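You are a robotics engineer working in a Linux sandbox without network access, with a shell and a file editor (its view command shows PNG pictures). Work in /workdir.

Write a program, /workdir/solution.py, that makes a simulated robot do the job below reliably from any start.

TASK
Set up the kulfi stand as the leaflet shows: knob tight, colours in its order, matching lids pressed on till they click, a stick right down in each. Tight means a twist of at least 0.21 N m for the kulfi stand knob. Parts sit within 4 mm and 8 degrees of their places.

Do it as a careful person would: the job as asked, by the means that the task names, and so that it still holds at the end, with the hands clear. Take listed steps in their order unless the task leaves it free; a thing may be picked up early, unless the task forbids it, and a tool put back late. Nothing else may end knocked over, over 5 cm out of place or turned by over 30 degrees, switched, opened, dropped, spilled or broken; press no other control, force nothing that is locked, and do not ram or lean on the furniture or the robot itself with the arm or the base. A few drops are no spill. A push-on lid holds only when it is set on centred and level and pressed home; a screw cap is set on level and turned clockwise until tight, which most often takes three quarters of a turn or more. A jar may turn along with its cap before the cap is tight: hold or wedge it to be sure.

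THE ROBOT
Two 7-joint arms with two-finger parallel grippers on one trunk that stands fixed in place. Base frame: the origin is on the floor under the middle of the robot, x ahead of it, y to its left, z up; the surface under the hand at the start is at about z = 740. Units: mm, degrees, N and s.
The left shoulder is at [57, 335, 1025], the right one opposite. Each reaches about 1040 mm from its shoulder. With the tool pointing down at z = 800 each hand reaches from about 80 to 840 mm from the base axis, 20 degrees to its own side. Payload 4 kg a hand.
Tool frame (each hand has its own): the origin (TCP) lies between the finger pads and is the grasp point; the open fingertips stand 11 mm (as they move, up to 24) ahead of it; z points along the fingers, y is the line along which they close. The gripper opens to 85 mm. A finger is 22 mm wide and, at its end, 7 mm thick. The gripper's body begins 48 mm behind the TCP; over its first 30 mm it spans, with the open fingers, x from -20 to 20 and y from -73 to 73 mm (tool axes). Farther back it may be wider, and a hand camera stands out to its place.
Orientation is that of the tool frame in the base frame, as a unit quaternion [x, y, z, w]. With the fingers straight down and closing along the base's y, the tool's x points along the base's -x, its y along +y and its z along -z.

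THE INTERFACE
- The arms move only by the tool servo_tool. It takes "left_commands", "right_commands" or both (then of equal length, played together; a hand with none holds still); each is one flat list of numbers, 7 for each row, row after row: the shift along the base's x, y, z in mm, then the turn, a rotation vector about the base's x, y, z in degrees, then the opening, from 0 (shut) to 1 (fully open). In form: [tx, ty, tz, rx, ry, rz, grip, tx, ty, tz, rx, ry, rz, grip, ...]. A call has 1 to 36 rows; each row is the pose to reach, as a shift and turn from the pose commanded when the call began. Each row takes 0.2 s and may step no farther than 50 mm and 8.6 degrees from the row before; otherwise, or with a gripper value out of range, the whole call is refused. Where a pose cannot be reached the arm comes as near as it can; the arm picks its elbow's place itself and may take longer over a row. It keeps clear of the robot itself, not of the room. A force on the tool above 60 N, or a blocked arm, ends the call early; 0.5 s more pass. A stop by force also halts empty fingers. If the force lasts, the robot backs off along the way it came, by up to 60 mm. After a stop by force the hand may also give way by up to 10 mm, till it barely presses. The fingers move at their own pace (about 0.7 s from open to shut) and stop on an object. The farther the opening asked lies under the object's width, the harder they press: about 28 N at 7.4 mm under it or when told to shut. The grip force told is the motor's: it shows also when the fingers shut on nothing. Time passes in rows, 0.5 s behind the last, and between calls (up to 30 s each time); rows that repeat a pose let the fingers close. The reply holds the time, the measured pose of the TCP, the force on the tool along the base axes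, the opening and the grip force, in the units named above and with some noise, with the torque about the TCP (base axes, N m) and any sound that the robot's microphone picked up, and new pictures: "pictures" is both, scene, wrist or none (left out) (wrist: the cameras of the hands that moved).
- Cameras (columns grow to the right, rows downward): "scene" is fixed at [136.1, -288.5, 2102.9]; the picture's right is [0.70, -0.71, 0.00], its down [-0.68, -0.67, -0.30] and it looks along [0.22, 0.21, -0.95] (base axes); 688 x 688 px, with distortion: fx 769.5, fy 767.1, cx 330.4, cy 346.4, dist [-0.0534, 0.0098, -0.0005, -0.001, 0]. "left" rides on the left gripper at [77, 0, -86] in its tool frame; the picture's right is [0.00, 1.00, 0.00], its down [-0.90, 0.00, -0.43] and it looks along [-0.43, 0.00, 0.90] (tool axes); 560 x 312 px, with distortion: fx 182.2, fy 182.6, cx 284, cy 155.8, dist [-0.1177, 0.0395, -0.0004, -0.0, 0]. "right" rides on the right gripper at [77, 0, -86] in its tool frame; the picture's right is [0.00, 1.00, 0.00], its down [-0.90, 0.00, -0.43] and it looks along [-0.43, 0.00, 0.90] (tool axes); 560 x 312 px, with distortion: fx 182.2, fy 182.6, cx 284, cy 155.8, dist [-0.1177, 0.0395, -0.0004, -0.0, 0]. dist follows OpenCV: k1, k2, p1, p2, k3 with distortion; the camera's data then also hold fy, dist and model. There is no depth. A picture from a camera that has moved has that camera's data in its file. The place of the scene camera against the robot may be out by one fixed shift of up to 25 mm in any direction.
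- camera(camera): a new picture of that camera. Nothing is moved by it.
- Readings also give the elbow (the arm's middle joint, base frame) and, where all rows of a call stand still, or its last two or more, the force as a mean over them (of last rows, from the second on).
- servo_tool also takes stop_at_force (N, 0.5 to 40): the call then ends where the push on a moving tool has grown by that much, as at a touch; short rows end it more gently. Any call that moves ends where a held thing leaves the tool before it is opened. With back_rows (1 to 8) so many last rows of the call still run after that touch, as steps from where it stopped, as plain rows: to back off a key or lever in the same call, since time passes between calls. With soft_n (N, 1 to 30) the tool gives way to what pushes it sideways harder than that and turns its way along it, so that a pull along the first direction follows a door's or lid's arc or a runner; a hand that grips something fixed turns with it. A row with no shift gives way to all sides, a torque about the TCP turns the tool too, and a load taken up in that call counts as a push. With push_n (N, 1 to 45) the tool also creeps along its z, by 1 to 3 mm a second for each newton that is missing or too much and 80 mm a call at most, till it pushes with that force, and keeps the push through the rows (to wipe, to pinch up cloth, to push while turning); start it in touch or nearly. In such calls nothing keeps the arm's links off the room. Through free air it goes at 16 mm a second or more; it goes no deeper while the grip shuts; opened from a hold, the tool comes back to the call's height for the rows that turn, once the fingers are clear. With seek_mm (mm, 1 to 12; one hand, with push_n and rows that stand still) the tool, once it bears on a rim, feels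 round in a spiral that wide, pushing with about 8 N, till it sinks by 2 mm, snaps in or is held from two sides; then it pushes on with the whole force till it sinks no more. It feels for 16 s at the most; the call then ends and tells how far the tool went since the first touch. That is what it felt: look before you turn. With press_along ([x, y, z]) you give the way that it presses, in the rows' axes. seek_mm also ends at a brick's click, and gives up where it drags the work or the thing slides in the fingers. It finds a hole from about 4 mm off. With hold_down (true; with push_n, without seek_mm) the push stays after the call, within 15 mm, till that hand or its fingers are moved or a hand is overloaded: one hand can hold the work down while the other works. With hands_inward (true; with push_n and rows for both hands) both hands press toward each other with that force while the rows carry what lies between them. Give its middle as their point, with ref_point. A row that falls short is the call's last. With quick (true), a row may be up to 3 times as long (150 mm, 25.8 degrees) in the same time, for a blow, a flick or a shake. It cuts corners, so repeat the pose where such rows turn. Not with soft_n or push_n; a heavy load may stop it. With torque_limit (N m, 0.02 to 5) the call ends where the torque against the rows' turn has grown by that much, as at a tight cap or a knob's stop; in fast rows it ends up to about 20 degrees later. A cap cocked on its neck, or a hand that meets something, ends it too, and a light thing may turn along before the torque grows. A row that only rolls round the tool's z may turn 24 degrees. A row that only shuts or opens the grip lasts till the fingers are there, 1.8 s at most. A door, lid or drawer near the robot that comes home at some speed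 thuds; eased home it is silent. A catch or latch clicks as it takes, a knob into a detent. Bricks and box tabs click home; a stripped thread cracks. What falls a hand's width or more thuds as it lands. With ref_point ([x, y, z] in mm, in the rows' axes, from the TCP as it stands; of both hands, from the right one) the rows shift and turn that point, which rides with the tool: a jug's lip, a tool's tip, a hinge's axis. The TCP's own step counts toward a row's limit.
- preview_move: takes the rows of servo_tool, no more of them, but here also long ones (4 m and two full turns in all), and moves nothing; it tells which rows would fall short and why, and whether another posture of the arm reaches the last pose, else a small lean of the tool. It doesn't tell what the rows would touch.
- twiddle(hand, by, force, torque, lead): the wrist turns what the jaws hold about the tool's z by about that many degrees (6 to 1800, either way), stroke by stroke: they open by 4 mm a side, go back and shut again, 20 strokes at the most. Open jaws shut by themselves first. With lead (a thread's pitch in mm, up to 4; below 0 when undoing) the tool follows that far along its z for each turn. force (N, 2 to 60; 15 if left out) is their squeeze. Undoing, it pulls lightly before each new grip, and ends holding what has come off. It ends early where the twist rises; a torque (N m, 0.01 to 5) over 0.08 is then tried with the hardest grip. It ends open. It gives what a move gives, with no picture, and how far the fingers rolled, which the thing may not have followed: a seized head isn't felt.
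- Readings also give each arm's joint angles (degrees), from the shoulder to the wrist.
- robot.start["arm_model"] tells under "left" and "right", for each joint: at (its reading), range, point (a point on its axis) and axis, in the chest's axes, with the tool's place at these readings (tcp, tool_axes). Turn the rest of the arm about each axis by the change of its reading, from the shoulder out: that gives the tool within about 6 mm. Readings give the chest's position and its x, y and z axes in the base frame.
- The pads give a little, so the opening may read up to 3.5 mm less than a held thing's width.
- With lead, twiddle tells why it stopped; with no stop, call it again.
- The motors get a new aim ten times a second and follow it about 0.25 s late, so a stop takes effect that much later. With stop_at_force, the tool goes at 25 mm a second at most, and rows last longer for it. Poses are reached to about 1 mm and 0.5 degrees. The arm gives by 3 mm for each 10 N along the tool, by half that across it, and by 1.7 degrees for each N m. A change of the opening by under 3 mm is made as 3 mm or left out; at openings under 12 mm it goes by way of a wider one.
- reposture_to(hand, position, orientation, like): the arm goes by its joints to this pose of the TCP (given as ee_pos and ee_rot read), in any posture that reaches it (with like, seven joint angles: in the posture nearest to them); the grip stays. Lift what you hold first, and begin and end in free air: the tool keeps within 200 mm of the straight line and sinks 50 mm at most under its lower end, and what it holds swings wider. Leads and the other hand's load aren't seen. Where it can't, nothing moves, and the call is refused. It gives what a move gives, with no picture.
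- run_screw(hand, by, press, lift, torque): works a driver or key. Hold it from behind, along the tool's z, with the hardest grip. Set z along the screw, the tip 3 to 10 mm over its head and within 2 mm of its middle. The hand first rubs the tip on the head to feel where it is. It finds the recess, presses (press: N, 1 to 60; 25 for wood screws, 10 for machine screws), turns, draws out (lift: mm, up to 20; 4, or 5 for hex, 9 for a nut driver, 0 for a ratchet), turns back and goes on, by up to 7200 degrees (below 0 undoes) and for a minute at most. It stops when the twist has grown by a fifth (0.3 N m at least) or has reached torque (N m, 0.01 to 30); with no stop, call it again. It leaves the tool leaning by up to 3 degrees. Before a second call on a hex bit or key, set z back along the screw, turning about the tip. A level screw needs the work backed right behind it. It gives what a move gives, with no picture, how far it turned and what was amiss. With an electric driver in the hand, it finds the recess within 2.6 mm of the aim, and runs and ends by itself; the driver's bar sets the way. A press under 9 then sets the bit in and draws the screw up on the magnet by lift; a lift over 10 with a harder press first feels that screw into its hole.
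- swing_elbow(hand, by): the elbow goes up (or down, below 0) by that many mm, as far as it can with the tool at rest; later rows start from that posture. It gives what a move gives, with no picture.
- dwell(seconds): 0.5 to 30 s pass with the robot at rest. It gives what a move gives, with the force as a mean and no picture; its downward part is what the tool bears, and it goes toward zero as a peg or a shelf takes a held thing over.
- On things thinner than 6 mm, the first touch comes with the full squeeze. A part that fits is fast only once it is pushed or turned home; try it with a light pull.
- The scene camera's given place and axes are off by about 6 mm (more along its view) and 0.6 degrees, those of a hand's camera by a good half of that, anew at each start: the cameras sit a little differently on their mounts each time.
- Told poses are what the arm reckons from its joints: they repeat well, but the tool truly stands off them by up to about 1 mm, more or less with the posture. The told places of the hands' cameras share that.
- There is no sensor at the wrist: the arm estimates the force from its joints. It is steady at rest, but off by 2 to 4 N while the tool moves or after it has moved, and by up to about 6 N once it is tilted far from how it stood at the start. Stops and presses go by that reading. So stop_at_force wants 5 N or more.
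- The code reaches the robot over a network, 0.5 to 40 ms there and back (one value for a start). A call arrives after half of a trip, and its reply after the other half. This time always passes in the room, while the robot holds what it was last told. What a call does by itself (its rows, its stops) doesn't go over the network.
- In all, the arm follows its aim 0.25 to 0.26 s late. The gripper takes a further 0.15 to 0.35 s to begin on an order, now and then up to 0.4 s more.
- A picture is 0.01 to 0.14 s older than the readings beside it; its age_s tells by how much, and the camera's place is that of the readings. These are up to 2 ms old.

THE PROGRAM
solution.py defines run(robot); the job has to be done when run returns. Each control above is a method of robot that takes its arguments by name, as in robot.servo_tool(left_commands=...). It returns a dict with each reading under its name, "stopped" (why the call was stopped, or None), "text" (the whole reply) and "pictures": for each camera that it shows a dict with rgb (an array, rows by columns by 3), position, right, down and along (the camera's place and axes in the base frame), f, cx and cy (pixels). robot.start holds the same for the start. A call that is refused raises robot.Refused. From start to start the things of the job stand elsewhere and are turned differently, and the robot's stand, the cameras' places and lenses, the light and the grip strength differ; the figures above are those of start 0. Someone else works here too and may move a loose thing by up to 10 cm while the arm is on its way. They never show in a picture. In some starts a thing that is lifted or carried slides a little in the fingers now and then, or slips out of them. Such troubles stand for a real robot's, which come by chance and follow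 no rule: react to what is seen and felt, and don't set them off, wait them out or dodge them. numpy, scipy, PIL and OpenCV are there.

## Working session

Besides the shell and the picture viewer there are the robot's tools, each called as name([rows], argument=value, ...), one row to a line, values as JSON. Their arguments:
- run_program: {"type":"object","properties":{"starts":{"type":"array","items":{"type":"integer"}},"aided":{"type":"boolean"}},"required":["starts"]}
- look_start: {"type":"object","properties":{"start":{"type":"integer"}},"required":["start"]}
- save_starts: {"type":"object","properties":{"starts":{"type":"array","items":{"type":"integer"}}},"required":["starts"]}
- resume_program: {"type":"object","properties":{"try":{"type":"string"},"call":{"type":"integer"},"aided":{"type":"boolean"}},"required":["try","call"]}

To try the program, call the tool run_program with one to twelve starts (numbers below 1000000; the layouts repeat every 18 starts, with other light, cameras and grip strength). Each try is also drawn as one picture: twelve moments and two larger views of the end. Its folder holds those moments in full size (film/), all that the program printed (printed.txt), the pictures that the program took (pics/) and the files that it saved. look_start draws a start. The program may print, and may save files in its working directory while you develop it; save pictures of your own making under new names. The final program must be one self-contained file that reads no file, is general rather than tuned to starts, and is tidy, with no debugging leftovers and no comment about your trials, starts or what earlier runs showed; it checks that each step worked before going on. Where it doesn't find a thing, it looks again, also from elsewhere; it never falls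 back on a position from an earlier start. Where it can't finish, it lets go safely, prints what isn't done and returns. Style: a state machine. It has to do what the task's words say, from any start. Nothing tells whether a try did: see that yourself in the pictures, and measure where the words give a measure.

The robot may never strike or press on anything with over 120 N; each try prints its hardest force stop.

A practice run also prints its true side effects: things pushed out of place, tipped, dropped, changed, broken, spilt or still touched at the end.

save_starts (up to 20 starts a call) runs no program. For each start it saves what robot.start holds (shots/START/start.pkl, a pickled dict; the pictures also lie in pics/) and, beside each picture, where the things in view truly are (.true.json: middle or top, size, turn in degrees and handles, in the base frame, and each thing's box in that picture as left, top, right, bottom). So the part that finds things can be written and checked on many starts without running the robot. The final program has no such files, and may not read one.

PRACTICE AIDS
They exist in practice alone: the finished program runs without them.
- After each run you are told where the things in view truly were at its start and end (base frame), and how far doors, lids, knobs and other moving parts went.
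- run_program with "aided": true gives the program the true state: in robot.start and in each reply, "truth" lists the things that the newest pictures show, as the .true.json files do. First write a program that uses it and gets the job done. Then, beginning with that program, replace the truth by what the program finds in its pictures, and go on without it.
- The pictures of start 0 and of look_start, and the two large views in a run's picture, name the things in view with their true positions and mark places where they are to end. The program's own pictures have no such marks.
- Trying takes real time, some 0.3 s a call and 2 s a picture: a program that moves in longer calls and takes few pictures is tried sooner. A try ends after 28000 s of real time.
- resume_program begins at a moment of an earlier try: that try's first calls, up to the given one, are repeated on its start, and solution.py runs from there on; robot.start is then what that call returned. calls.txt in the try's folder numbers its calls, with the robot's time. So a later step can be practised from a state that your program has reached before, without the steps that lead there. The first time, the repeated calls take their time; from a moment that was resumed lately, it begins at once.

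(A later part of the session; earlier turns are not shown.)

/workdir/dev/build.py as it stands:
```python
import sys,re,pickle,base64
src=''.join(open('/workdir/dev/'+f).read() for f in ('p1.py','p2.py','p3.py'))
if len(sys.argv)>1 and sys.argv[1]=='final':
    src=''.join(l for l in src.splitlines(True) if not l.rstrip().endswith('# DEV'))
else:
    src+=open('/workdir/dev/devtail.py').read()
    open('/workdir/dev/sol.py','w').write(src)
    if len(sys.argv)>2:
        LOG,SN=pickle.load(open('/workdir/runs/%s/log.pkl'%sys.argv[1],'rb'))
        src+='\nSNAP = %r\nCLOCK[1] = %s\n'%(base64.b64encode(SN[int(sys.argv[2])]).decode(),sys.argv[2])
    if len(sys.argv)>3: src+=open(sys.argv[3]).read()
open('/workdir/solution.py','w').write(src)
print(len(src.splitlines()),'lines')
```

```bash
cd /workdir/dev; wc -l p1.py p2.py p3.py devtail.py build.py; cat p1.py
```

```text
  435 p1.py
  192 p2.py
  638 p3.py
   77 devtail.py
   13 build.py
 1355 total
"""Sets up the kulfi stand as its leaflet shows.

A state machine runs through the leaflet's steps: plate, knob, moulds, lids, sticks. Each part is
found afresh just before it is taken, is measured in the fingers, and is checked once it is set.
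Lengths are in mm, angles in degrees, forces in N, torques in N m.
"""
import itertools
import math
from collections import Counter
from dataclasses import dataclass, replace
from enum import Enum, auto

import cv2
import numpy as np
from scipy.spatial.transform import Rotation

# ---------------------------------------------------------------------------------------------
# The parts


@dataclass(frozen=True)
class Kind:
    name: str
    profile: tuple      # circles (height over the foot, radius) that span the shape
    width: float = 0    # between the pads
    pinch: float = 0    # height over the foot at which the pads take it
    bite: float = 0     # how far the fingertips reach past that height
    lean: float = 0     # how far the hand may lean with it
    entry: float = 0    # height of its foot over the table where it may first touch the stand
    seat: float = 0     # the same once it is set

    @property
    def height(self):
        return self.profile[-1][0]

    @property
    def radius(self):
        return max(radius for _, radius in self.profile)


STAND = Kind('stand', ((8, 87.6),))
PLATE = Kind('plate', ((4, 87.9),), width=28.3, pinch=12, bite=4.5, lean=15, entry=81, seat=52)
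KNOB = Kind('knob', ((8, 15.7), (26, 15.7)), width=31.4, pinch=18, bite=8, entry=81, seat=68)
MOULD = Kind('mould', ((0, 13), (85, 21)), width=42, pinch=82, bite=17, lean=25, entry=56, seat=8)
LID = Kind('lid', ((0, 24.4), (11, 24.2)), width=48.8, pinch=7, bite=4.5, lean=20, entry=93, seat=83)
STICK = Kind('stick', ((0, 2.7), (130, 2.7)), width=5.6, pinch=118, bite=12, lean=30, entry=102, seat=24)

TABLE = 740.0
UP = np.array([0.0, 0.0, 1.0])
UPRIGHT = Rotation.identity()
HOLE_CIRCLE, HOLE_RADIUS = 62.0, 18.3
RACK_LENGTH, RACK_WIDTH, RACK_TOP, RACK_PITCH = 240.0, 50.0, TABLE + 40, 40.0

# Hue range, and the weights of red, green and blue that bring out an edge against grey or white.
TINTS = {'pink': ((-45, 6), (1, -1, 0)),
         'green': ((62, 170), (-1, 1, 0)),
         'yellow': ((29, 58), (0.5, 0.5, -1)),
         'wood': ((6, 29), (1, -0.3, -0.7))}
COLOURS = ('pink', 'green', 'yellow')
TABLE_GREY = 110


def bearing(angle):
    """Level unit vectors at these angles."""
    angle = np.radians(angle)
    return np.stack([np.cos(angle), np.sin(angle), np.zeros_like(angle)], axis=-1)


def wrap(angle, period=360.0):
    return (angle + period / 2) % period - period / 2


def yawed(angle):
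    return Rotation.from_euler('z', angle, degrees=True)


def hull_points(profile, count=60):
    ring = bearing(np.arange(count) * 360 / count)
    return np.vstack([height * UP + radius * ring for height, radius in profile])


def tip_reach(opening):
    """How far the fingertips stand ahead of the TCP."""
    return math.sqrt(57.15 ** 2 - (opening / 2 - 4.925) ** 2) - 32.045


def finger_thickness(behind_tip):
    return np.interp(behind_tip, (0, 30, 55), (7.5, 9, 31))


# ---------------------------------------------------------------------------------------------
# Seeing


class Camera:
    """A camera's mount on its carrier (a tool, or the base), and the correction found for it."""

    def __init__(self, picture, origin=np.zeros(3), turn=UPRIGHT):
        axes = np.column_stack([picture['right'], picture['down'], picture['along']])
        self.place = turn.inv().apply(np.array(picture['position']) - origin)
        self.axes = turn.inv() * Rotation.from_matrix(axes)
        self.correct(np.zeros(6))

    def correct(self, correction):
        self.correction = correction
        self.true_place = self.place + correction[:3]
        self.true_axes = (Rotation.from_rotvec(correction[3:], degrees=True) * self.axes).as_matrix()


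class View:
    """One picture, with the geometry to project the room into it."""

    def __init__(self, picture, camera, origin=np.zeros(3), turn=UPRIGHT, opening=None):
        self.camera, self.origin, self.turn, self.opening = camera, origin, turn.as_matrix(), opening
        self.focal = np.array([picture['f'], picture.get('fy', picture['f'])])
        self.centre = np.array([picture['cx'], picture['cy']])
        self.distortion = picture.get('dist', (0, 0, 0, 0, 0))
        self.rgb = self.balance(np.asarray(picture['rgb'], np.float32))
        self.size = np.array(self.rgb.shape[1::-1])
        self.hidden = np.zeros(self.rgb.shape[:2], np.uint8)
        self.cache = {}

    @staticmethod
    def balance(rgb):
        """Scales the channels so that the commonest dull colour, the table's, is a middle grey."""
        pixels = cv2.blur(rgb, (5, 5))[::4, ::4].reshape(-1, 3)
        top, low = pixels.max(1), pixels.min(1)
        dull = pixels[(top > 50) & (top < 190) & (top - low < 0.3 * top)]
        if len(dull) < 200:
            return rgb
        level = np.median(dull.mean(1))
        cast = np.median(dull / dull.mean(1, keepdims=True), axis=0)
        return (rgb / cast * (TABLE_GREY / level)).astype(np.float32)

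    @property
    def eye(self):
        return self.origin + self.turn @ self.camera.true_place

    def project(self, points):
        local = (points - self.eye) @ (self.turn @ self.camera.true_axes)
        depth = np.maximum(local[..., 2], 1.0)
        x, y = np.clip(local[..., 0] / depth, -3, 3), np.clip(local[..., 1] / depth, -3, 3)
        k1, k2, p1, p2, k3 = self.distortion
        r2 = x * x + y * y
        radial = 1 + r2 * (k1 + r2 * (k2 + r2 * k3))
        bent = np.stack([x * radial + 2 * p1 * x * y + p2 * (r2 + 2 * x * x),
                         y * radial + p1 * (r2 + 2 * y * y) + 2 * p2 * x * y], axis=-1)
        return bent * self.focal + self.centre

    def onto_level(self, pixels, height):
        """Where the rays of these pixels meet a level plane."""
        matrix = np.array([[self.focal[0], 0, self.centre[0]], [0, self.focal[1], self.centre[1]], [0, 0, 1]])
        flat = cv2.undistortPointsIter(np.asarray(pixels, float).reshape(-1, 1, 2), matrix,
                                       np.array(self.distortion, float), None, None, (3, 30, 1e-8))[:, 0]
        rays = np.c_[flat, np.ones(len(flat))] @ (self.turn @ self.camera.true_axes).T
        return self.eye + rays * ((height - self.eye[2]) / np.minimum(rays[:, 2], -1e-3))[:, None]

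    def hide(self, points):
        """Marks the part of the picture that a convex body covers."""
        outline = cv2.convexHull(np.round(self.project(points)).astype(np.int32))
        cv2.fillConvexPoly(self.hidden, outline, 1)
        cv2.polylines(self.hidden, [outline], True, 1, 4)

    def sees(self, points):
        """Whether the points lie in the picture, and neither in a hidden part nor behind the gripper."""
        pixels = self.project(points)
        seen = ((pixels > 2) & (pixels < self.size - 3)).all(-1)
        seen &= sample(self.hidden, pixels, cv2.INTER_NEAREST) == 0
        if self.opening is None:
            return seen
        eye = self.camera.true_place
        rays = (points - self.origin) @ self.turn - eye
        for face in (12, -12):
            share = (face - eye[0]) / np.minimum(rays[..., 0], -1e-3)
            across = np.abs(eye[1] + share * rays[..., 1]) - self.opening / 2
            behind = tip_reach(self.opening) - eye[2] - share * rays[..., 2]
            finger = (behind > -2) & (across > -2) & (across < finger_thickness(behind) + 4)
            seen &= ~((share < 1) & (finger | (behind > 55)))
        return seen

    def likeness(self, look):
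        """An image that is about 1 or more on things of this look, and about 0 on the table."""
        if ('likeness', look) not in self.cache:
            if look in TINTS:
                hue, saturation, value = cv2.split(cv2.cvtColor(cv2.GaussianBlur(self.rgb, (0, 0), 0.7),
                                                                cv2.COLOR_RGB2HSV))
                first, last = TINTS[look][0]
                inside = (last - first) / 2 - np.abs(wrap(hue - (first + last) / 2))
                dull = 0.2 if look == 'yellow' else 0.1
                image = (np.clip(inside / 6 + 0.5, 0, 1) * np.clip((saturation - dull) / 0.2, 0, 1)
                         * np.clip((value - 15) / 15, 0, 1))
            else:
                image = np.log((self.rgb.mean(2) + 10) / (TABLE_GREY + 10)) / (0.3 if look == 'light' else -0.3)
            self.cache['likeness', look] = image.astype(np.float32)
        return self.cache['likeness', look]

    def edge_image(self, look):
        weights = TINTS[look][1] if look in TINTS else np.full(3, 1 / 3 if look == 'light' else -1 / 3)
        return self.rgb @ np.array(weights, np.float32)


def sample(image, pixels, method=cv2.INTER_LINEAR):
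    flat = pixels.reshape(-1, 2).astype(np.float32)
    padded = np.vstack([flat, np.zeros((-len(flat) % 1024 or 1024, 2), np.float32)]).reshape(-1, 1024, 2)
    values = cv2.remap(image, padded, None, method, borderMode=cv2.BORDER_REPLICATE)
    return values.ravel()[:len(flat)].reshape(pixels.shape[:-1])


def outline_match(view, profile, look, feet):
    """For each place, the shares of an upright thing's outline that are borne out and that are in view."""
    heights, radii = np.array(profile, float).T
    ring = bearing(np.arange(24) * 15.0)
    drop = np.maximum(view.eye[2] - feet[:, None, None, 2] - heights, 1.0)
    outermost = ((((feet - view.eye) @ ring.T)[..., None] + radii) / drop).argmax(-1)
    centres = feet[:, None] + heights[outermost][..., None] * UP
    pixel = np.linalg.norm(feet - view.eye, axis=1)[:, None, None] / view.focal[0]
    band, radius = np.maximum(1.3 * pixel, 2.0), radii[outermost][..., None]
    image = view.likeness(look)
    inner = np.maximum(*(sample(image, view.project(centres + (radius - share * band) * ring)) for share in (0.4, 1)))
    outer = sample(image, view.project(centres + (radius + 1.3 * band) * ring))
    if look == 'dark':
        outer = np.maximum(outer, -outer - 1)
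    seen = view.sees(centres + radius * ring)
    return np.array([(np.clip(inner - outer, -1, 1) * seen).mean(1), seen.mean(1)])


def grid(centre, half_x, half_y, step):
    xs, ys = np.meshgrid(np.arange(-half_x, half_x + 1e-6, step), np.arange(-half_y, half_y + 1e-6, step))
    return centre + np.stack([xs.ravel(), ys.ravel(), np.zeros(xs.size)], axis=1)


def search(views, profile, look, feet, count=1):
    """The places that the views agree on, as (match, foot), the best first."""
    def match(places):
        borne_out, in_view = sum(outline_match(view, profile, look, places) for view in views)
        return borne_out / np.maximum(in_view, 0.5 + 0.25 * len(views))

    height, radius = profile[-1]
    if look in TINTS:
        probes = feet[:, None] + height * UP + 0.7 * radius * bearing(np.arange(4) * 90.0)
        votes = sum(sample(view.likeness(look), view.project(probes)).mean(1) > 0.3 for view in views)
        feet = feet[votes >= (len(views) + 2) // 3]
    found = []
    matches = match(feet) if len(feet) else np.zeros(0)
    while len(feet) and len(found) < count + 2:
        nearby = grid(feet[matches.argmax()], 4, 4, 1)
        fine = match(nearby)
        found.append((fine.max(), nearby[fine.argmax()]))
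        apart = np.linalg.norm(feet - found[-1][1], axis=1) > 1.6 * radius
        feet, matches = feet[apart], matches[apart]
    return sorted(found, key=lambda entry: -entry[0])[:count]


def find_edges(view, points, look, reach):
    """Along the outline of the points' hull: (outline points, edge pixels, outward normals, count in view)."""
    pixels = view.project(points)
    corners = cv2.convexHull(pixels.astype(np.float32), returnPoints=False)[:, 0]
    corners = np.r_[corners, corners[0]]
    sides = np.diff(pixels[corners], axis=0)
    lengths = np.linalg.norm(sides, axis=1) + 1e-9
    run = np.r_[0, np.cumsum(lengths)]
    stations = np.arange(0.5, run[-1], max(1.5, run[-1] / 150))
    side = np.searchsorted(run, stations) - 1
    share = ((stations - run[side]) / lengths[side])[:, None]
    on = points[corners[side]] * (1 - share) + points[corners[side + 1]] * share
    at = view.project(on)
    normals = sides[side][:, ::-1] * (1, -1) / lengths[side][:, None]
    normals *= np.sign(((at - pixels.mean(0)) * normals).sum(1))[:, None]
    steps = np.arange(-reach - 1, reach + 1.01, 0.25)
    across = sample(view.edge_image(look), at[:, None] + steps[:, None] * normals[:, None], cv2.INTER_CUBIC)
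    fall = across[:, :-8] - across[:, 8:]
    best = fall.argmax(1)
    seen = view.sees(on)
    good = seen & (best > 0) & (best < fall.shape[1] - 1) & (fall.max(1) > 10)
    rows, best = np.flatnonzero(good), best[good]
    before, peak, after = (fall[rows, best + k] for k in (-1, 0, 1))
    offsets = steps[4:][best] + 0.125 * (before - after) / (before - 2 * peak + after - 1e-6)
    return on[good], at[good] + offsets[:, None] * normals[good], normals[good], seen.sum()


def solve(misfit, values, spreads, tolerance):
    """Robust least squares on a misfit in pixels; each value is held to zero by its spread."""
    free = np.flatnonzero(spreads)
    stiffness = 1 / spreads[free] ** 2
    for _ in range(6):
        residual = misfit(values)
        slopes = np.column_stack([(misfit(values + 0.01 * np.eye(len(values))[k]) - residual) / 0.01 for k in free])
        weighted = slopes.T / (1 + (residual / tolerance) ** 2)
        values = values.copy()
        values[free] -= np.linalg.solve(weighted @ slopes + np.diag(stiffness),
                                        weighted @ residual + stiffness * values[free])
    return values, misfit(values)


@dataclass
class Fit:
    place: np.ndarray
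    turn: Rotation
    support: float      # share of the outline in view that lies on an edge
    growth: float       # pixels by which the outline looks wider than the model


def fit_outline(views, points, look, place, turn=UPRIGHT, shift=(20, 20, 0), tilt=(0, 0, 0), reach=4.0,
                frame=UPRIGHT, camera=None):
    """Lays a convex body on the edges in the views.

    shift and tilt tell how freely it moves along and about the frame's axes. A camera that is
    named has its mount corrected along with it.
    """
    spreads = np.r_[shift, tilt, 0.4, (4, 4, 4, 0.45, 0.45, 0.45) if camera else np.zeros(6)]
    values = np.r_[np.zeros(7), camera.correction if camera else np.zeros(6)]

    def pose(trial):
        if camera:
            camera.correct(trial[7:])
        return place + frame.apply(trial[:3]), Rotation.from_rotvec(frame.apply(trial[3:6]), degrees=True) * turn

    def misfit(trial):
        at, turned = pose(trial)
        return np.concatenate([((view.project(at + body @ turned.as_matrix().T) - pixels) * normals).sum(1) + trial[6]
                               for view, body, pixels, normals in edges])

    for span in (reach, max(reach / 2, 2.0), 2.0):
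        at, turned = pose(values)
        edges, in_view = [], 0
        for view in views:
            on, pixels, normals, count = find_edges(view, at + turned.apply(points), look, span)
            edges.append((view, (on - at) @ turned.as_matrix(), pixels, normals))
            in_view += count
        if sum(len(entry[1]) for entry in edges) < 12:
            return Fit(place, turn, 0.0, 0.0)
        values, residual = solve(misfit, values, spreads, span / 4)
    return Fit(*pose(values), np.sum(np.abs(residual) < 0.8) / in_view, values[6])


def pattern_yaw(views, centre, circles):
    """The turn, within a sixth of a circle, of six like rings (height, radius) round the centre."""
    yaws = np.arange(0, 60, 0.5)
    ring = bearing(np.arange(24) * 15.0)
    middles = centre * (1, 1, 0) + HOLE_CIRCLE * bearing(yaws[:, None, None] + 60 * np.arange(6)[:, None])
    strength = np.zeros(len(yaws))
    for view, (height, radius) in itertools.product(views, circles):
        band = 0.8 * np.linalg.norm(centre - view.eye) / view.focal[0]
        inner, outer = (sample(view.likeness('light'), view.project(middles + height * UP + (radius + side) * ring))
                        for side in (-band, band))
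        seen = view.sees(middles + height * UP + radius * ring)
        strength += (np.tanh(np.abs(inner - outer) * 1.5) * seen).sum((1, 2)) / np.maximum(seen.sum((1, 2)), 24)
    offsets = wrap(yaws - yaws[strength.argmax()], 60)
    weights = np.maximum(strength - 0.3 * strength.max() - 0.7 * np.median(strength), 0) * (np.abs(offsets) < 8) + 1e-9
    return yaws[strength.argmax()] + offsets @ weights / weights.sum()


def find_discs(views, feet):
    """The stand and the plate, told apart by the plate's holes: {kind: foot}."""
    ring = HOLE_CIRCLE * bearing(np.arange(72) * 5.0) + 5 * UP
    discs = {}
    for match, foot in search(views, STAND.profile, 'light', feet, count=2):
        if match < 0.5:
            continue
        light = np.concatenate([sample(view.likeness('light'), view.project(foot + ring))[view.sees(foot + ring)]
                                - sample(view.likeness('light'), view.project(foot + ring * (1.37, 1.37, 1))).mean()
                                for view in views])
        discs.setdefault(PLATE if np.mean(light < -1) > 0.33 else STAND, foot)
    return discs


def align(view, seen_at, true_at):
    """Corrects a fixed camera so that what it saw at some places falls on their true places."""
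    pixels = view.project(np.array(seen_at))

    def misfit(correction):
        view.camera.correct(correction)
        return (view.project(np.array(true_at)) - pixels).ravel() * 3

    solve(misfit, view.camera.correction, np.array([20, 20, 15, 0.5, 0.5, 0.5]), 100)


RACK_FACE = np.array([(x * RACK_LENGTH / 2, y * RACK_WIDTH / 2, 0) for x in (-1, 1) for y in (-1, 1)])


def find_rack(views, centre):
    """The top face of the stick rack, as a Fit; None if it is not seen."""
    step, half = 3, 690
    places = grid(centre * (1, 1, 0) + RACK_TOP * UP, half, half, step)
    seen = [view.sees(places) for view in views]
    lit = [view.likeness('wood') * np.clip(view.likeness('light') + 1.7, 0, 1) for view in views]
    wood = sum(sample(image, view.project(places)) * mask for view, image, mask in zip(views, lit, seen))
    wood = (wood / np.maximum(sum(seen), 1)).reshape(2 * half // step + 1, -1).astype(np.float32)
    patch = grid(np.zeros(3), 150, 150, step)
    best = (0.0, None, None)
    for yaw in range(0, 180, 4):
        beyond = (np.abs(yawed(-yaw).apply(patch)[:, :2]) - (RACK_LENGTH / 2, RACK_WIDTH / 2)).max(1)
        face, border = beyond < 0, (beyond > 0) & (beyond < 20)
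        kernel = (face / face.sum() - border / border.sum()).reshape(101, 101).astype(np.float32)
        match = cv2.filter2D(wood, -1, kernel, borderType=cv2.BORDER_CONSTANT)
        best = max(best, (float(match.max()), int(match.argmax()), yaw), key=lambda entry: entry[0])
    if best[0] < 0.35:
        return None
    return fit_outline(views, RACK_FACE, 'wood', places[best[1]], yawed(best[2]), tilt=(0, 0, 5), reach=5)


def read_leaflet(view):
    """The colours of the leaflet's view from above, clockwise from the far left; None if not legible."""
    spots = []
    for colour in COLOURS:
        _, _, stats, middles = cv2.connectedComponentsWithStats((view.likeness(colour) > 0.6).astype(np.uint8))
        spots += [(colour, middle, area) for (_, _, width, height, area), middle in zip(stats[1:], middles[1:])
                  if 15 < area < 900 and area > 0.5 * width * height]
    if len(spots) < 6:
        return None
    places = view.onto_level([middle for _, middle, _ in spots], TABLE)[:, :2]
    areas = np.array([area for _, _, area in spots])
    best = (0.12, None)
    for first, second in itertools.permutations(range(len(spots)), 2):
        side = places[second] - places[first]
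        if not 12 < np.linalg.norm(side) < 48:
            continue
        for third in np.flatnonzero(np.linalg.norm(places - places[second], axis=1) < 48):
            next_side = places[third] - places[second]
            size = side[1] * next_side[0] - side[0] * next_side[1]
            if size < 0.5 * np.linalg.norm(side) * np.linalg.norm(next_side) + 1:
                continue
            corners = places[first] + np.cumsum([0 * side, side, next_side, next_side - side, -side, -next_side], axis=0)
            distances = np.linalg.norm(corners[:, None] - places, axis=2)
            ring = distances.argmin(1)
            error = distances.min(1).mean() / math.sqrt(size)
            if error < best[0] and areas[ring].max() < 2.5 * areas[ring].min():
                best = (error, ring)
    if best[1] is None:
        return None
    ring = best[1]
    offsets = places[ring] - places[ring].mean(0)
    rightmost = np.argmin(offsets[:, 1] / np.linalg.norm(offsets, axis=1))
    order = tuple(spots[k][0] for k in np.roll(ring, 2 - rightmost))
    return order if all(order.count(colour) == 2 for colour in COLOURS) else None
```

```bash
cd /workdir/dev; cat p2.py; cat devtail.py; cat build.py
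```

```text
def find_tip(view, pinch, tip):
    """The pixel at which a held stick ends against the bare table; None if it is not seen."""
    start, end = view.project(np.array([pinch + 0.3 * (tip - pinch), tip]))
    length = np.linalg.norm(end - start)
    along = (end - start) / length
    across = along[::-1] * (1, -1)
    runs, sides = np.arange(0, length + 40, 0.25), np.arange(-20, 20.1, 0.25)
    strip = sample(view.edge_image('wood'), start + runs[:, None, None] * along + sides[:, None] * across, cv2.INTER_CUBIC)
    ridge = cv2.GaussianBlur(strip - np.median(strip, axis=1, keepdims=True), (0, 0), sigmaX=3, sigmaY=1)
    column, track = ridge[0].argmax(), []
    for row in ridge:
        first = max(column - 2, 0)
        column = first + row[first:column + 3].argmax()
        track.append(column)
    strength = ridge[np.arange(len(runs)), track]
    faded = np.flatnonzero(strength < 0.3 * np.median(strength[:40]))
    if np.median(strength[:40]) < 8 or not len(faded) or faded[0] < 40:
        return None
    shaft = slice(faded[0] - 36, faded[0] - 14)
    last = np.flatnonzero(strength[:faded[0] + 1] > 0.5 * np.median(strength[shaft]))[-1]
    return start + runs[last] * along + sides[track[shaft]].mean() * across


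# ---------------------------------------------------------------------------------------------
# Moving

FULL_OPENING = 85.0
UPPER_ARM, FOREARM, WRIST_TO_TCP = 420.0, 315.0, 310.0
HEADINGS = np.arange(-220.0, 221.0, 10.0)
OVER_ALL = TABLE + 112      # clear of every part but the sticks
GIVE = 0.75                 # mm of command for each newton of push


class Trouble(Exception):
    """A step did not work as it should."""


def attitude(heading, lean):
    """The tool pointing down, with its camera toward the heading and its fingers leaning that way."""
    return yawed(heading) * Rotation.from_euler('y', -lean, degrees=True) * Rotation.from_quat([1, 0, 0, 0])


@dataclass(frozen=True)
class Pose:
    place: np.ndarray
    heading: float
    lean: float = 0.0

    @property
    def turn(self):
        return attitude(self.heading, self.lean)

    def raised(self, rise):
        return replace(self, place=self.place + rise * UP)

    def at_least(self, height):
        return self.raised(max(height - self.place[2], 0))

    def toward(self, goal, share):
        return Pose(self.place + share * (goal.place - self.place), self.heading + share * (goal.heading - self.heading),
                    self.lean + share * (goal.lean - self.lean))


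def steps_between(start, goal, stride):
    """Poses from start to goal, one a row, with short steps at both ends."""
    rows = max(np.linalg.norm(goal.place - start.place) / stride,
               math.hypot(goal.heading - start.heading, goal.lean - start.lean) / 7.8)
    for count in itertools.count(1):
        steps = np.minimum(np.minimum(np.arange(1, count + 1), np.arange(count, 0, -1)) / 2.5, 1)
        if steps.sum() >= rows:
            return [start.toward(goal, share) for share in np.cumsum(steps) / steps.sum()]


def gripper_points(opening):
    """Points on the fingers, the body and the camera, in the tool frame."""
    fingers = [(x, side * (opening / 2 + share * finger_thickness(behind)), tip_reach(opening) - behind)
               for x in (-11, 0, 11) for side in (-1, 1) for share in (0, 1) for behind in (0, 15, 30, 42, 55)]
    body = [(x, y, -48) for x in (-20, 0, 20) for y in np.linspace(-73, 73, 13)]
    camera = [(x, y, -72) for x in range(30, 101, 14) for y in (-24, -8, 8, 24)]
    return np.array(fingers + body + camera)


def clearance(points, posts):
    """The least gap between each set of points and upright posts (x, y, radius, top)."""
    sideways = np.linalg.norm(points[..., None, :2] - posts[:, :2], axis=-1) - posts[:, 2]
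    return np.maximum(sideways, points[..., None, 2] - posts[:, 3]).min((-1, -2))


class Hand:
    """One arm, with its gripper and its camera."""

    def __init__(self, robot, name):
        self.robot, self.name, self.side = robot, name, 1 if name == 'left' else -1
        self.reply = robot.start
        self.shoulder = np.add(robot.start['chest position'], robot.start['arm_model'][name]['point'][1])
        self.rest = Pose(np.array([380.0, 560.0 * self.side, 1020.0]), 30.0 * self.side)
        self.camera = Camera(robot.start['pictures'][name], self.place, self.turn)
        self.opening = FULL_OPENING

    def reading(self, key):
        return np.array(self.reply[f'{self.name}_{key}'], float)

    @property
    def place(self):
        return self.reading('ee_pos')

    @property
    def turn(self):
        return Rotation.from_quat(self.reading('ee_rot'))

    @property
    def width(self):
        return float(self.reading('gripper_width'))

    @property
    def twist(self):
        """The torque against a clockwise turn."""
        return float(self.reading('moment')[2])

    @property
    def pose(self):
        heading, pitch, _ = (self.turn * attitude(0, 0).inv()).as_euler('ZYX', degrees=True)
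        ahead = self.azimuth(self.place)
        return Pose(self.place, ahead + wrap(heading - ahead), -pitch)

    def azimuth(self, place):
        return np.degrees(np.arctan2(place[..., 1] - self.shoulder[1], place[..., 0] - self.shoulder[0]))

    def strain(self, places, axes):
        """How hard it is to reach these places with the fingers along these axes; 0 is easy, 10 too hard."""
        wrists = places - WRIST_TO_TCP * axes - self.shoulder
        span = np.linalg.norm(wrists, axis=-1)
        bend = np.arccos(np.clip((span ** 2 + FOREARM ** 2 - UPPER_ARM ** 2) / (2 * span * FOREARM), -1, 1))
        outward = (axes * bearing(self.azimuth(wrists + self.shoulder))).sum(-1)
        flex = np.degrees(np.arcsin(wrists[..., 2] / span) - bend - np.arctan2(axes[..., 2], outward))
        return 10 * np.maximum.reduce([(span - 660) / 65, (310 - span) / 55, (30 - flex) / 18, 0 * span]) ** 2

    def send(self, rows, **options):
        """Plays rows of shift, turn and opening, all in mm and degrees."""
        rows = np.array(rows, float)
        self.opening = rows[-1, 6]
        rows[:, 6] = np.clip(rows[:, 6] / FULL_OPENING, 0, 1)
        self.reply = self.robot.servo_tool(**{f'{self.name}_commands': rows.ravel().tolist()}, **options)
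        return self.reply

    def follow(self, *goals, opening=None, stride=45.0, **options):
        """Goes through the poses in straight lines, and comes to rest; tells whether nothing stopped it."""
        opening = self.opening if opening is None else opening
        path = [self.pose]
        for goal in goals:
            path += steps_between(path[-1], goal, stride) + [goal]
        start, place, turn = path.pop(0), self.place, self.turn
        while path:
            chunk = list(itertools.takewhile(lambda pose: abs(pose.heading - start.heading) < 160, path[:36]))
            self.send([[*(pose.place - place), *(pose.turn * turn.inv()).as_rotvec(degrees=True), opening]
                       for pose in chunk], **options)
            if self.reply['stopped']:
                return False
            start, path = chunk[-1], path[len(chunk):]
            place, turn = start.place, start.turn
        return True

    def feel_down(self, goal, slack=0.0, force=8.0, stride=5.0):
        """Lowers the tool till it meets something twice, or is within slack of the goal; gives the height left."""
        for _ in range(5):
            before = self.place[2]
            if self.follow(goal, stride=stride, stop_at_force=force):
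                break
            if before - self.place[2] < 1.5 or self.place[2] - goal.place[2] < slack:
                break
        return self.place[2] - goal.place[2]

    def press(self, force):
        """Pushes down with about this force, and eases off again; tells whether something clicked."""
        depths = GIVE * force * np.array([0.4, 0.7, 0.9, 1, 1, 1, 0.5, 0])
        self.send([[0, 0, -depth, 0, 0, 0, self.opening] for depth in depths])
        return 'snap' in str(self.reply.get('heard'))

    def grip(self, opening):
        self.send([[0, 0, 0, 0, 0, 0, opening]])

    def view(self):
        picture = self.robot.camera(camera=self.name)['pictures'][self.name]
        return View(picture, self.camera, self.place, self.turn, self.width)

    def unfold(self):
        """Takes the resting pose with the elbow up and the wrist joints in mid-range."""
        self.reply = self.robot.reposture_to(hand=self.name, position=self.rest.place.tolist(),
                                             orientation=self.rest.turn.as_quat().tolist(),
                                             like=[-30 * self.side, 20, 0, 95, 0, 70, 0])


import pickle, time, traceback, io, base64
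np.set_printoptions(precision=2, suppress=True, linewidth=250)
LOG, NOTES, CLOCK = [], [], [0.0, 0]


def note(*a):
    NOTES.append('%6.1f #%d ' % tuple(CLOCK) + ' '.join('%.2f' % x if isinstance(x, (float, np.floating)) else str(x) for x in a))


SNAPS = {}
KINDS = {k.name: k for k in (STAND, PLATE, KNOB, MOULD, LID, STICK)}


class Pk(pickle.Pickler):
    def persistent_id(s, o):
        if isinstance(o, Logged): return 'robot'
        if isinstance(o, Kind): return o.name
        if isinstance(o, type) and globals().get(o.__name__) is o and o.__module__ == __name__: return 'class ' + o.__name__


def snapshot(job, state):
    note('STATE', state.name, len(job.done))
    f = io.BytesIO(); Pk(f).dump((job.__dict__, state.name)); SNAPS[CLOCK[1]] = f.getvalue()


def resume(job, state):
    if not globals().get('SNAP'): return state
    class Up(pickle.Unpickler):
        def persistent_load(s, k):
            return job.robot if k == 'robot' else globals()[k[6:]] if k.startswith('class ') else KINDS[k]
    d, name = Up(io.BytesIO(base64.b64decode(SNAP))).load()
    job.__dict__.update(d)
    return State[name]


class Logged:
    def __init__(s, robot):
        s.robot, s.start, s.Refused = robot, robot.start, robot.Refused
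        LOG.append(('start', {}, s.strip(robot.start)))

    def strip(s, r):
        r = dict(r)
        r['pictures'] = {c: {k: v for k, v in p.items() if k != 'rgb'} for c, p in (r.get('pictures') or {}).items()}
        return r

    def __getattr__(s, name):
        def call(**kw):
            CLOCK[1] += 1
            try:
                r = getattr(s.robot, name)(**kw)
            except s.Refused as e:
                LOG.append((name, kw, str(e))); note('REFUSED', e); raise
            LOG.append((name, kw, s.strip(r)))
            CLOCK[0] = r.get('time', CLOCK[0])
            odd = {k: v for k, v in r.items() if not k.startswith(('left_', 'right_', 'chest', 'pictures', 'text', 'time', 'stopped', 'truth')) and 'joints allow' not in k}
            if odd: note('  !', str(odd)[:200])
            if r.get('stopped') and 'as much as was asked' not in r['stopped'] and 'amount asked' not in r['stopped']: note('  STOP', r['stopped'][:200])
            return r
        return call


def run(robot):
    shown = print
    def both(*a):
        note('PRINT', *a); shown('%.0f' % CLOCK[0], *a)
    globals()['print'] = both
    try:
        Job(Logged(robot)).run()
    except Exception:
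        note(traceback.format_exc()); shown(traceback.format_exc()[-700:])
    finally:
        globals()['print'] = shown
        if not globals().get('REPLAYING'):
            pickle.dump((LOG, SNAPS), open('log.pkl', 'wb'))
            open('notes.txt', 'w').write('\n'.join(NOTES) + '\n')
import sys,re,pickle,base64
src=''.join(open('/workdir/dev/'+f).read() for f in ('p1.py','p2.py','p3.py'))
if len(sys.argv)>1 and sys.argv[1]=='final':
    src=''.join(l for l in src.splitlines(True) if not l.rstrip().endswith('# DEV'))
else:
    src+=open('/workdir/dev/devtail.py').read()
    open('/workdir/dev/sol.py','w').write(src)
    if len(sys.argv)>2:
        LOG,SN=pickle.load(open('/workdir/runs/%s/log.pkl'%sys.argv[1],'rb'))
        src+='\nSNAP = %r\nCLOCK[1] = %s\n'%(base64.b64encode(SN[int(sys.argv[2])]).decode(),sys.argv[2])
    if len(sys.argv)>3: src+=open(sys.argv[3]).read()
open('/workdir/solution.py','w').write(src)
print(len(src.splitlines()),'lines')
```

```bash
cd /workdir/dev; sed -n 1,330p p3.py
```

```text
# ---------------------------------------------------------------------------------------------
# The job

SLOTS = range(6)            # the stand's holes, clockwise from the far left
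STEPS = [(PLATE, None), (KNOB, None)] + [(kind, slot) for kind in (MOULD, LID, STICK) for slot in SLOTS]
BUILT_STAND = ((8, 87.6), (56, 87.9))
BUILT_MOULD = ((48, 17.5), (85, 21))
THREAD_PITCH, THREAD_START = 1.25, 75.0
TIGHT = 0.3                 # over what is asked, as the reading is coarse
PATIENCE = 4


class State(Enum):
    UNFOLD = auto()
    SURVEY = auto()
    PLATE = auto()
    KNOB = auto()
    MOULDS = auto()
    LIDS = auto()
    STICKS = auto()
    INSPECT = auto()
    RECOVER = auto()
    DONE = auto()
    GIVE_UP = auto()


STATE_FOR = {PLATE: State.PLATE, KNOB: State.KNOB, MOULD: State.MOULDS, LID: State.LIDS, STICK: State.STICKS}


@dataclass(eq=False)
class Thing:
    kind: Kind
    look: str
    foot: np.ndarray
    yaw: float = 0.0


@dataclass
class Hold:
    """How a thing sits in the fingers: its foot and its turn in the tool frame."""
    thing: Thing
    foot: np.ndarray
    turn: Rotation

    @property
    def lean(self):
        axis = self.turn.apply(UP)
        return math.degrees(math.atan2(axis[0], -axis[2]))

    @property
    def points(self):
        return self.foot + self.turn.apply(hull_points(self.thing.kind.profile, 24))

    def pose_for(self, foot, heading):
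        """The tool's pose at which the thing stands upright on this foot."""
        return Pose(foot - attitude(heading, self.lean).apply(self.foot), heading, self.lean)


def planned_hold(thing, lean):
    kind, upright = thing.kind, attitude(0, lean).inv()
    pinch = tip_reach(kind.width) - kind.bite + 11 * abs(math.tan(math.radians(lean)))
    return Hold(thing, pinch * UP - upright.apply(kind.pinch * UP), upright)


class Job:
    def __init__(self, robot):
        self.robot = robot
        self.hands = [Hand(robot, 'right'), Hand(robot, 'left')]
        self.hand = self.hands[0]
        self.scene_camera = Camera(robot.start['pictures']['scene'])
        self.stand = self.rack = self.order = self.hold = None
        self.stand_for = {}
        self.loose = []
        self.done = set()
        self.troubles = Counter()

    def run(self):
        actions = {State.UNFOLD: self.unfold, State.SURVEY: self.survey, State.PLATE: self.set_plate, State.KNOB: self.set_knob,
                   State.MOULDS: self.set_mould, State.LIDS: self.set_lid, State.STICKS: self.set_stick,
                   State.INSPECT: self.inspect, State.RECOVER: self.recover}
        state = State.UNFOLD
        state = resume(self, state)  # DEV
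        while state in actions:
            snapshot(self, state)  # DEV
            try:
                state = actions[state]() or self.next_state()
            except (Trouble, self.robot.Refused) as trouble:
                print(f'{state.name.lower()}: {trouble}')
                self.troubles[len(self.done)] += 1
                state = State.RECOVER if self.troubles[len(self.done)] <= PATIENCE else State.GIVE_UP
        self.finish()

    def next_state(self):
        return next((STATE_FOR[step[0]] for step in STEPS if step not in self.done), State.INSPECT)

    # What stands where

    def seat(self, kind, slot=None):
        """Where the foot of a part belongs."""
        offset = 0 if slot is None else HOLE_CIRCLE * bearing(self.stand.yaw - 60 * slot)
        return self.stand.foot + offset + kind.seat * UP

    def posts(self, without=None, slot='none'):
        """Everything that stands, as upright posts, but for one loose thing and what is in one slot."""
        posts = [(thing.foot, max(thing.kind.radius, 7), thing.kind.height) for thing in self.loose if thing is not without]
        posts += [(self.seat(*step), max(step[0].radius, 7), step[0].height) for step in self.done
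                  if step[1] != slot or step[0] is PLATE]
        if self.stand:
            posts.append((self.stand.foot, STAND.radius, STAND.height))
            if slot is not None:
                posts.append((self.stand.foot, 10, PLATE.entry))
        if self.rack:
            posts += [(hole, 0.64 * RACK_WIDTH, RACK_TOP - hole[2]) for hole in self.rack_holes()]
        return np.array([(*foot[:2], radius, foot[2] + height) for foot, radius, height in posts] or [(0, 0, 0, 0)])

    def rack_holes(self):
        return [self.rack.place + self.rack.turn.apply([(k - 2.5) * RACK_PITCH, 0, -32]) for k in range(6)]

    def free_feet(self, feet, thing):
        """Those of the places at which the thing would not stand in something else."""
        posts = self.posts(without=thing)
        gaps = np.linalg.norm(feet[:, None, :2] - posts[:, :2], axis=-1) - posts[:, 2]
        return feet[gaps.min(1) > 0.6 * min(thing.kind.radius, 25)]

    # Looking

    def view(self):
        """A picture from the working hand, in which what it holds is marked as hiding."""
        view = self.hand.view()
        if self.hold:
            view.hide(self.hand.place + self.hand.turn.apply(self.hold.points))
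        return view

    def vantage(self, point, like, distance):
        """A pose, turned as another, from which the camera sees the point clear of the fingers."""
        sight = np.array([-0.07, 0, 1]) * distance + self.hand.camera.place
        return replace(like, place=point - like.turn.apply(sight))

    def locate(self, thing, view, reach):
        """Finds a loose thing anew within reach of where it was; tells whether it is there."""
        feet = self.free_feet(grid(thing.foot, reach, reach, 4), thing)
        for match, foot in search([view], thing.kind.profile, thing.look, feet, count=2):
            fit = fit_outline([view], hull_points(thing.kind.profile), thing.look, foot)
            note('locate', thing.kind.name, thing.look, reach, 'match', match, 'sup', fit.support, 'g', fit.growth, 'moved', fit.place - thing.foot, 'at', fit.place)  # DEV
            if match > 0.45 and fit.support > 0.6 and abs(fit.growth) < 1.2:
                thing.foot = fit.place
                if thing.kind is PLATE:
                    thing.yaw = pattern_yaw([view], fit.place, ((TABLE + PLATE.height, HOLE_RADIUS),))
                return True
        return False

    def locate_rack(self, view):
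        """Finds the rack anew, and the sticks with it; tells whether it is in view."""
        holes = self.rack_holes()
        rack = fit_outline([view], RACK_FACE, 'wood', self.rack.place, self.rack.turn, tilt=(0, 0, 5), reach=5)
        note('rack', rack.support, rack.place - self.rack.place, (rack.turn * self.rack.turn.inv()).as_rotvec(degrees=True)[2])  # DEV
        if rack.support < 0.55:
            rack = find_rack([view], self.rack.place)
            if not rack or rack.support < 0.55:
                return False
            if (rack.turn * self.rack.turn.inv()).magnitude() > math.pi / 2:
                rack.turn = yawed(180) * rack.turn
        self.rack = rack
        for stick in (thing for thing in self.loose if thing.kind is STICK):
            stick.foot = self.rack_holes()[np.linalg.norm(holes - stick.foot, axis=1).argmin()]
        return True

    def locate_stand(self, view):
        """Finds the stand anew; gives how far it has moved."""
        profile = BUILT_STAND if (PLATE, None) in self.done else STAND.profile
        for kind, slot in self.done - {(PLATE, None)}:
            view.hide(self.seat(kind, slot) + hull_points(kind.profile if kind is not MOULD else BUILT_MOULD, 24))
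        fit = fit_outline([view], hull_points(profile), 'light', self.stand.foot)
        note('stand', fit.support, fit.growth, fit.place - self.stand.foot, fit.place)  # DEV
        if fit.support < 0.55:
            _, foot = search([view], profile, 'light', grid(self.stand.foot, 120, 120, 4))[0]
            fit = fit_outline([view], hull_points(profile), 'light', foot)
            note('stand wide', fit.support, fit.growth, fit.place - self.stand.foot, fit.place)  # DEV
            if fit.support < 0.4:
                raise Trouble('the stand is not in sight')
        moved, self.stand.foot = np.linalg.norm(fit.place - self.stand.foot), fit.place
        if any((MOULD, slot) not in self.done for slot in SLOTS):
            rings = ((TABLE + 56, HOLE_RADIUS),) if profile is BUILT_STAND else ((TABLE + 10, 15.5), (TABLE + 10, 18))
            self.stand.yaw += wrap(pattern_yaw([view], fit.place, rings) - self.stand.yaw, 60)
            note('stand yaw', self.stand.yaw)  # DEV
        return moved

    def locate_built(self, kind, slot, view):
        """The foot of the mould or lid in a slot, as the picture shows it; None if it is not there."""
        profile, colour = BUILT_MOULD if kind is MOULD else kind.profile, self.order[slot]
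        for match, foot in search([view], profile, colour, grid(self.seat(kind, slot), 8, 8, 4)):
            fit = fit_outline([view], hull_points(profile), colour, foot)
            note('built', kind.name, slot, 'match', match, 'sup', fit.support, 'g', fit.growth, 'off', fit.place - self.seat(kind, slot), fit.place)  # DEV
            if fit.support > 0.55 and abs(fit.growth) < 1.2:
                return fit.place
        return None

    def take_stock(self, views):
        """Lists the loose parts that the steps still to do will need."""
        feet = grid(self.stand.foot * (1, 0, 1) - (40, 0, 0), 280, 560, 4)
        needed = Counter((kind, {PLATE: 'light', KNOB: 'dark'}.get(kind) or self.order[slot])
                         for kind, slot in STEPS if (kind, slot) not in self.done and kind is not STICK)
        self.loose = [thing for thing in self.loose if thing.kind is STICK]
        if not self.rack:
            self.rack = find_rack(views, self.stand.foot)
            if not self.rack:
                raise Trouble('the stick rack is not in sight')
            self.loose = [Thing(STICK, 'wood', hole) for hole in self.rack_holes()]
        for kind, look in sorted(needed, key=lambda entry: (PLATE, MOULD, LID, KNOB).index(entry[0])):
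            free = self.free_feet(feet, Thing(kind, look, None))
            found = search(views, kind.profile, look, free, count=needed[kind, look])
            note('stock', kind.name, look, [(round(m, 2), p[:2].round()) for m, p in found])  # DEV
            self.loose += [Thing(kind, look, foot) for match, foot in found if match > 0.35]

    # Getting about

    def use(self, hand):
        if hand is not self.hand:
            self.travel(self.hand.rest)
            self.hand = hand

    def clear_height(self, start, goal, opening):
        """The lowest height of the TCP at which the hand and its load pass over everything."""
        body = gripper_points(max(opening, self.hand.width))
        body = np.vstack([body, self.hold.points]) if self.hold else body
        poses = [start.toward(goal, share) for share in np.linspace(0, 1, 41)]
        points = np.vstack([pose.place * (1, 1, 0) + pose.turn.apply(body) for pose in poses])
        posts = self.posts()
        near = np.linalg.norm(points[:, None, :2] - posts[:, :2], axis=-1) < posts[:, 2] + 15
        return (np.maximum((near * (posts[:, 3] + 10)).max(1), OVER_ALL) - points[:, 2]).max()

    def travel(self, goal, opening=None):
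        """Rises, goes across and comes down to the goal, but no lower than all is clear."""
        hand, start = self.hand, self.hand.pose
        opening = hand.opening if opening is None else opening
        height = self.clear_height(start, goal, opening)
        way = [start.at_least(height)] if start.place[2] < height - 2 else []
        way.append(goal.at_least(height))
        goal = goal.at_least(self.clear_height(goal, goal, opening))
        if goal.place[2] < height - 2:
            way.append(goal)
        arrived = hand.follow(*way, opening=opening, stride=35 if self.hold else 45)
        self.check_hold()
        if not arrived:
            raise Trouble('the hand was stopped on its way')

    def awkwardness(self, hand, hold, foot, opening, posts):
        """For each heading, how awkward it is to have the held thing on this foot, and to lift it from there."""
        turns = attitude(HEADINGS[:, None], hold.lean).as_matrix()
        places = foot - turns @ hold.foot
        posts = posts[np.linalg.norm(posts[:, :2] - foot[:2], axis=1) < posts[:, 2] + 160]
        posts = np.vstack([posts, np.zeros(4)])
        gaps = clearance(places[:, None] + gripper_points(opening) @ turns.transpose(0, 2, 1), posts)
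        lifted = places + (OVER_ALL + (50 if hold.thing.kind is STICK else 0) - foot[2]) * UP
        twist = np.abs(HEADINGS - hand.azimuth(foot))
        return (np.maximum(hand.strain(places, turns[..., 2]), hand.strain(lifted, turns[..., 2]))
                + 10 * np.maximum(1 - gaps / 14, 0) ** 2 + (twist / 130) ** 2 + 100 * (twist > 135))

    def plan(self, things, slot):
        """The easiest way to bring one of the things to its seat: (hand, hold, heading at the pick)."""
        options = []
        for thing, hand in itertools.product(things, self.hands):
            kind = thing.kind
            for lean in np.arange(-min(kind.lean, 20), kind.lean + 1, 5):
                hold = planned_hold(thing, lean)
                pick = self.awkwardness(hand, hold, thing.foot, kind.width + 14, self.posts(without=thing))
                drop = self.awkwardness(hand, hold, self.seat(kind, slot), kind.width + 9, self.posts(thing, slot))
                swing = np.abs(HEADINGS[:, None] - HEADINGS) / (5 if kind is PLATE else 200)
                costs = pick + (drop + swing).min(1) + (lean / 15) ** 2 + 0.8 * (hand is not self.hand)
                options.append((costs.min(), hand, hold, HEADINGS[costs.argmin()]))
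        if not options:
            raise Trouble('the part is not in sight')
        best = min(options, key=lambda option: option[0])
        note('plan', best[2].thing.kind.name, slot, 'cost', best[0], best[1].name, 'lean', best[2].lean, 'heading', best[3], 'from', best[2].thing.foot)  # DEV
        return best[1:]

    def easiest_heading(self, slot):
        kind = self.hold.thing.kind
        costs = self.awkwardness(self.hand, self.hold, self.seat(kind, slot), kind.width + 9, self.posts(slot=slot))
        note('heading', costs.min(), HEADINGS[(costs + np.abs(HEADINGS - self.hand.pose.heading) / 200).argmin()])  # DEV
        return HEADINGS[(costs + np.abs(HEADINGS - self.hand.pose.heading) / 200).argmin()]

    # Taking and giving

    def look_again(self, thing, reach):
        """Finds the thing, and those round it, in a new picture; gives the farthest that one has moved."""
        view = self.view()
        before = {other: other.foot for other in self.loose}
        if thing.kind is STICK:
            found = self.locate_rack(view)
        else:
            found = self.locate(thing, view, 8) or self.locate(thing, view, reach)
        for other in self.loose:
            if other is not thing and other.kind is not STICK and np.linalg.norm(other.foot - thing.foot) < 220:
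                borne_out, in_view = outline_match(view, other.kind.profile, other.look, other.foot[None])[:, 0]
                if in_view > 0.7 and borne_out < 0.2:
                    self.locate(other, view, reach)
        return max(np.linalg.norm(other.foot - foot) for other, foot in before.items()) if found else math.inf

    def fetch(self, kind, look, slot=None):
        """Takes a loose part that suits the slot."""
        for _ in range(PATIENCE):
            things = [thing for thing in self.loose if (thing.kind, thing.look) == (kind, look)]
            if kind is STICK:
                things = sorted(things, key=lambda stick: np.linalg.norm(stick.foot - self.stand.foot))[:1]
            hand, hold, heading = self.plan(things, slot)
            thing, poise = hold.thing, kind.bite + 22
            self.use(hand)
            self.travel(hold.pose_for(thing.foot, heading).raised(poise), max(kind.width + 14, 24))
            moved = self.look_again(thing, 120)
            if moved == math.inf:
                self.travel(self.vantage(thing.foot, hand.pose, 330))
                if self.look_again(thing, 160) == math.inf:
                    raise Trouble(f'the {kind.name} is not where it was')
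            if moved > 10:
                continue
            if hand.place[2] - hold.pose_for(thing.foot, heading).place[2] > poise + 15:
                hand.follow(hold.pose_for(thing.foot, heading).raised(poise))
                if 6 < self.look_again(thing, 120) < math.inf:
                    continue
            if self.grasp(hold, heading):
                return
        raise Trouble(f'the {kind.name} could not be taken')

    def grasp(self, hold, heading):
        """Lowers the fingers round the thing and shuts them; tells whether they have it."""
        hand, thing, opening = self.hand, hold.thing, self.hand.opening
        goal = hold.pose_for(thing.foot, heading)
```

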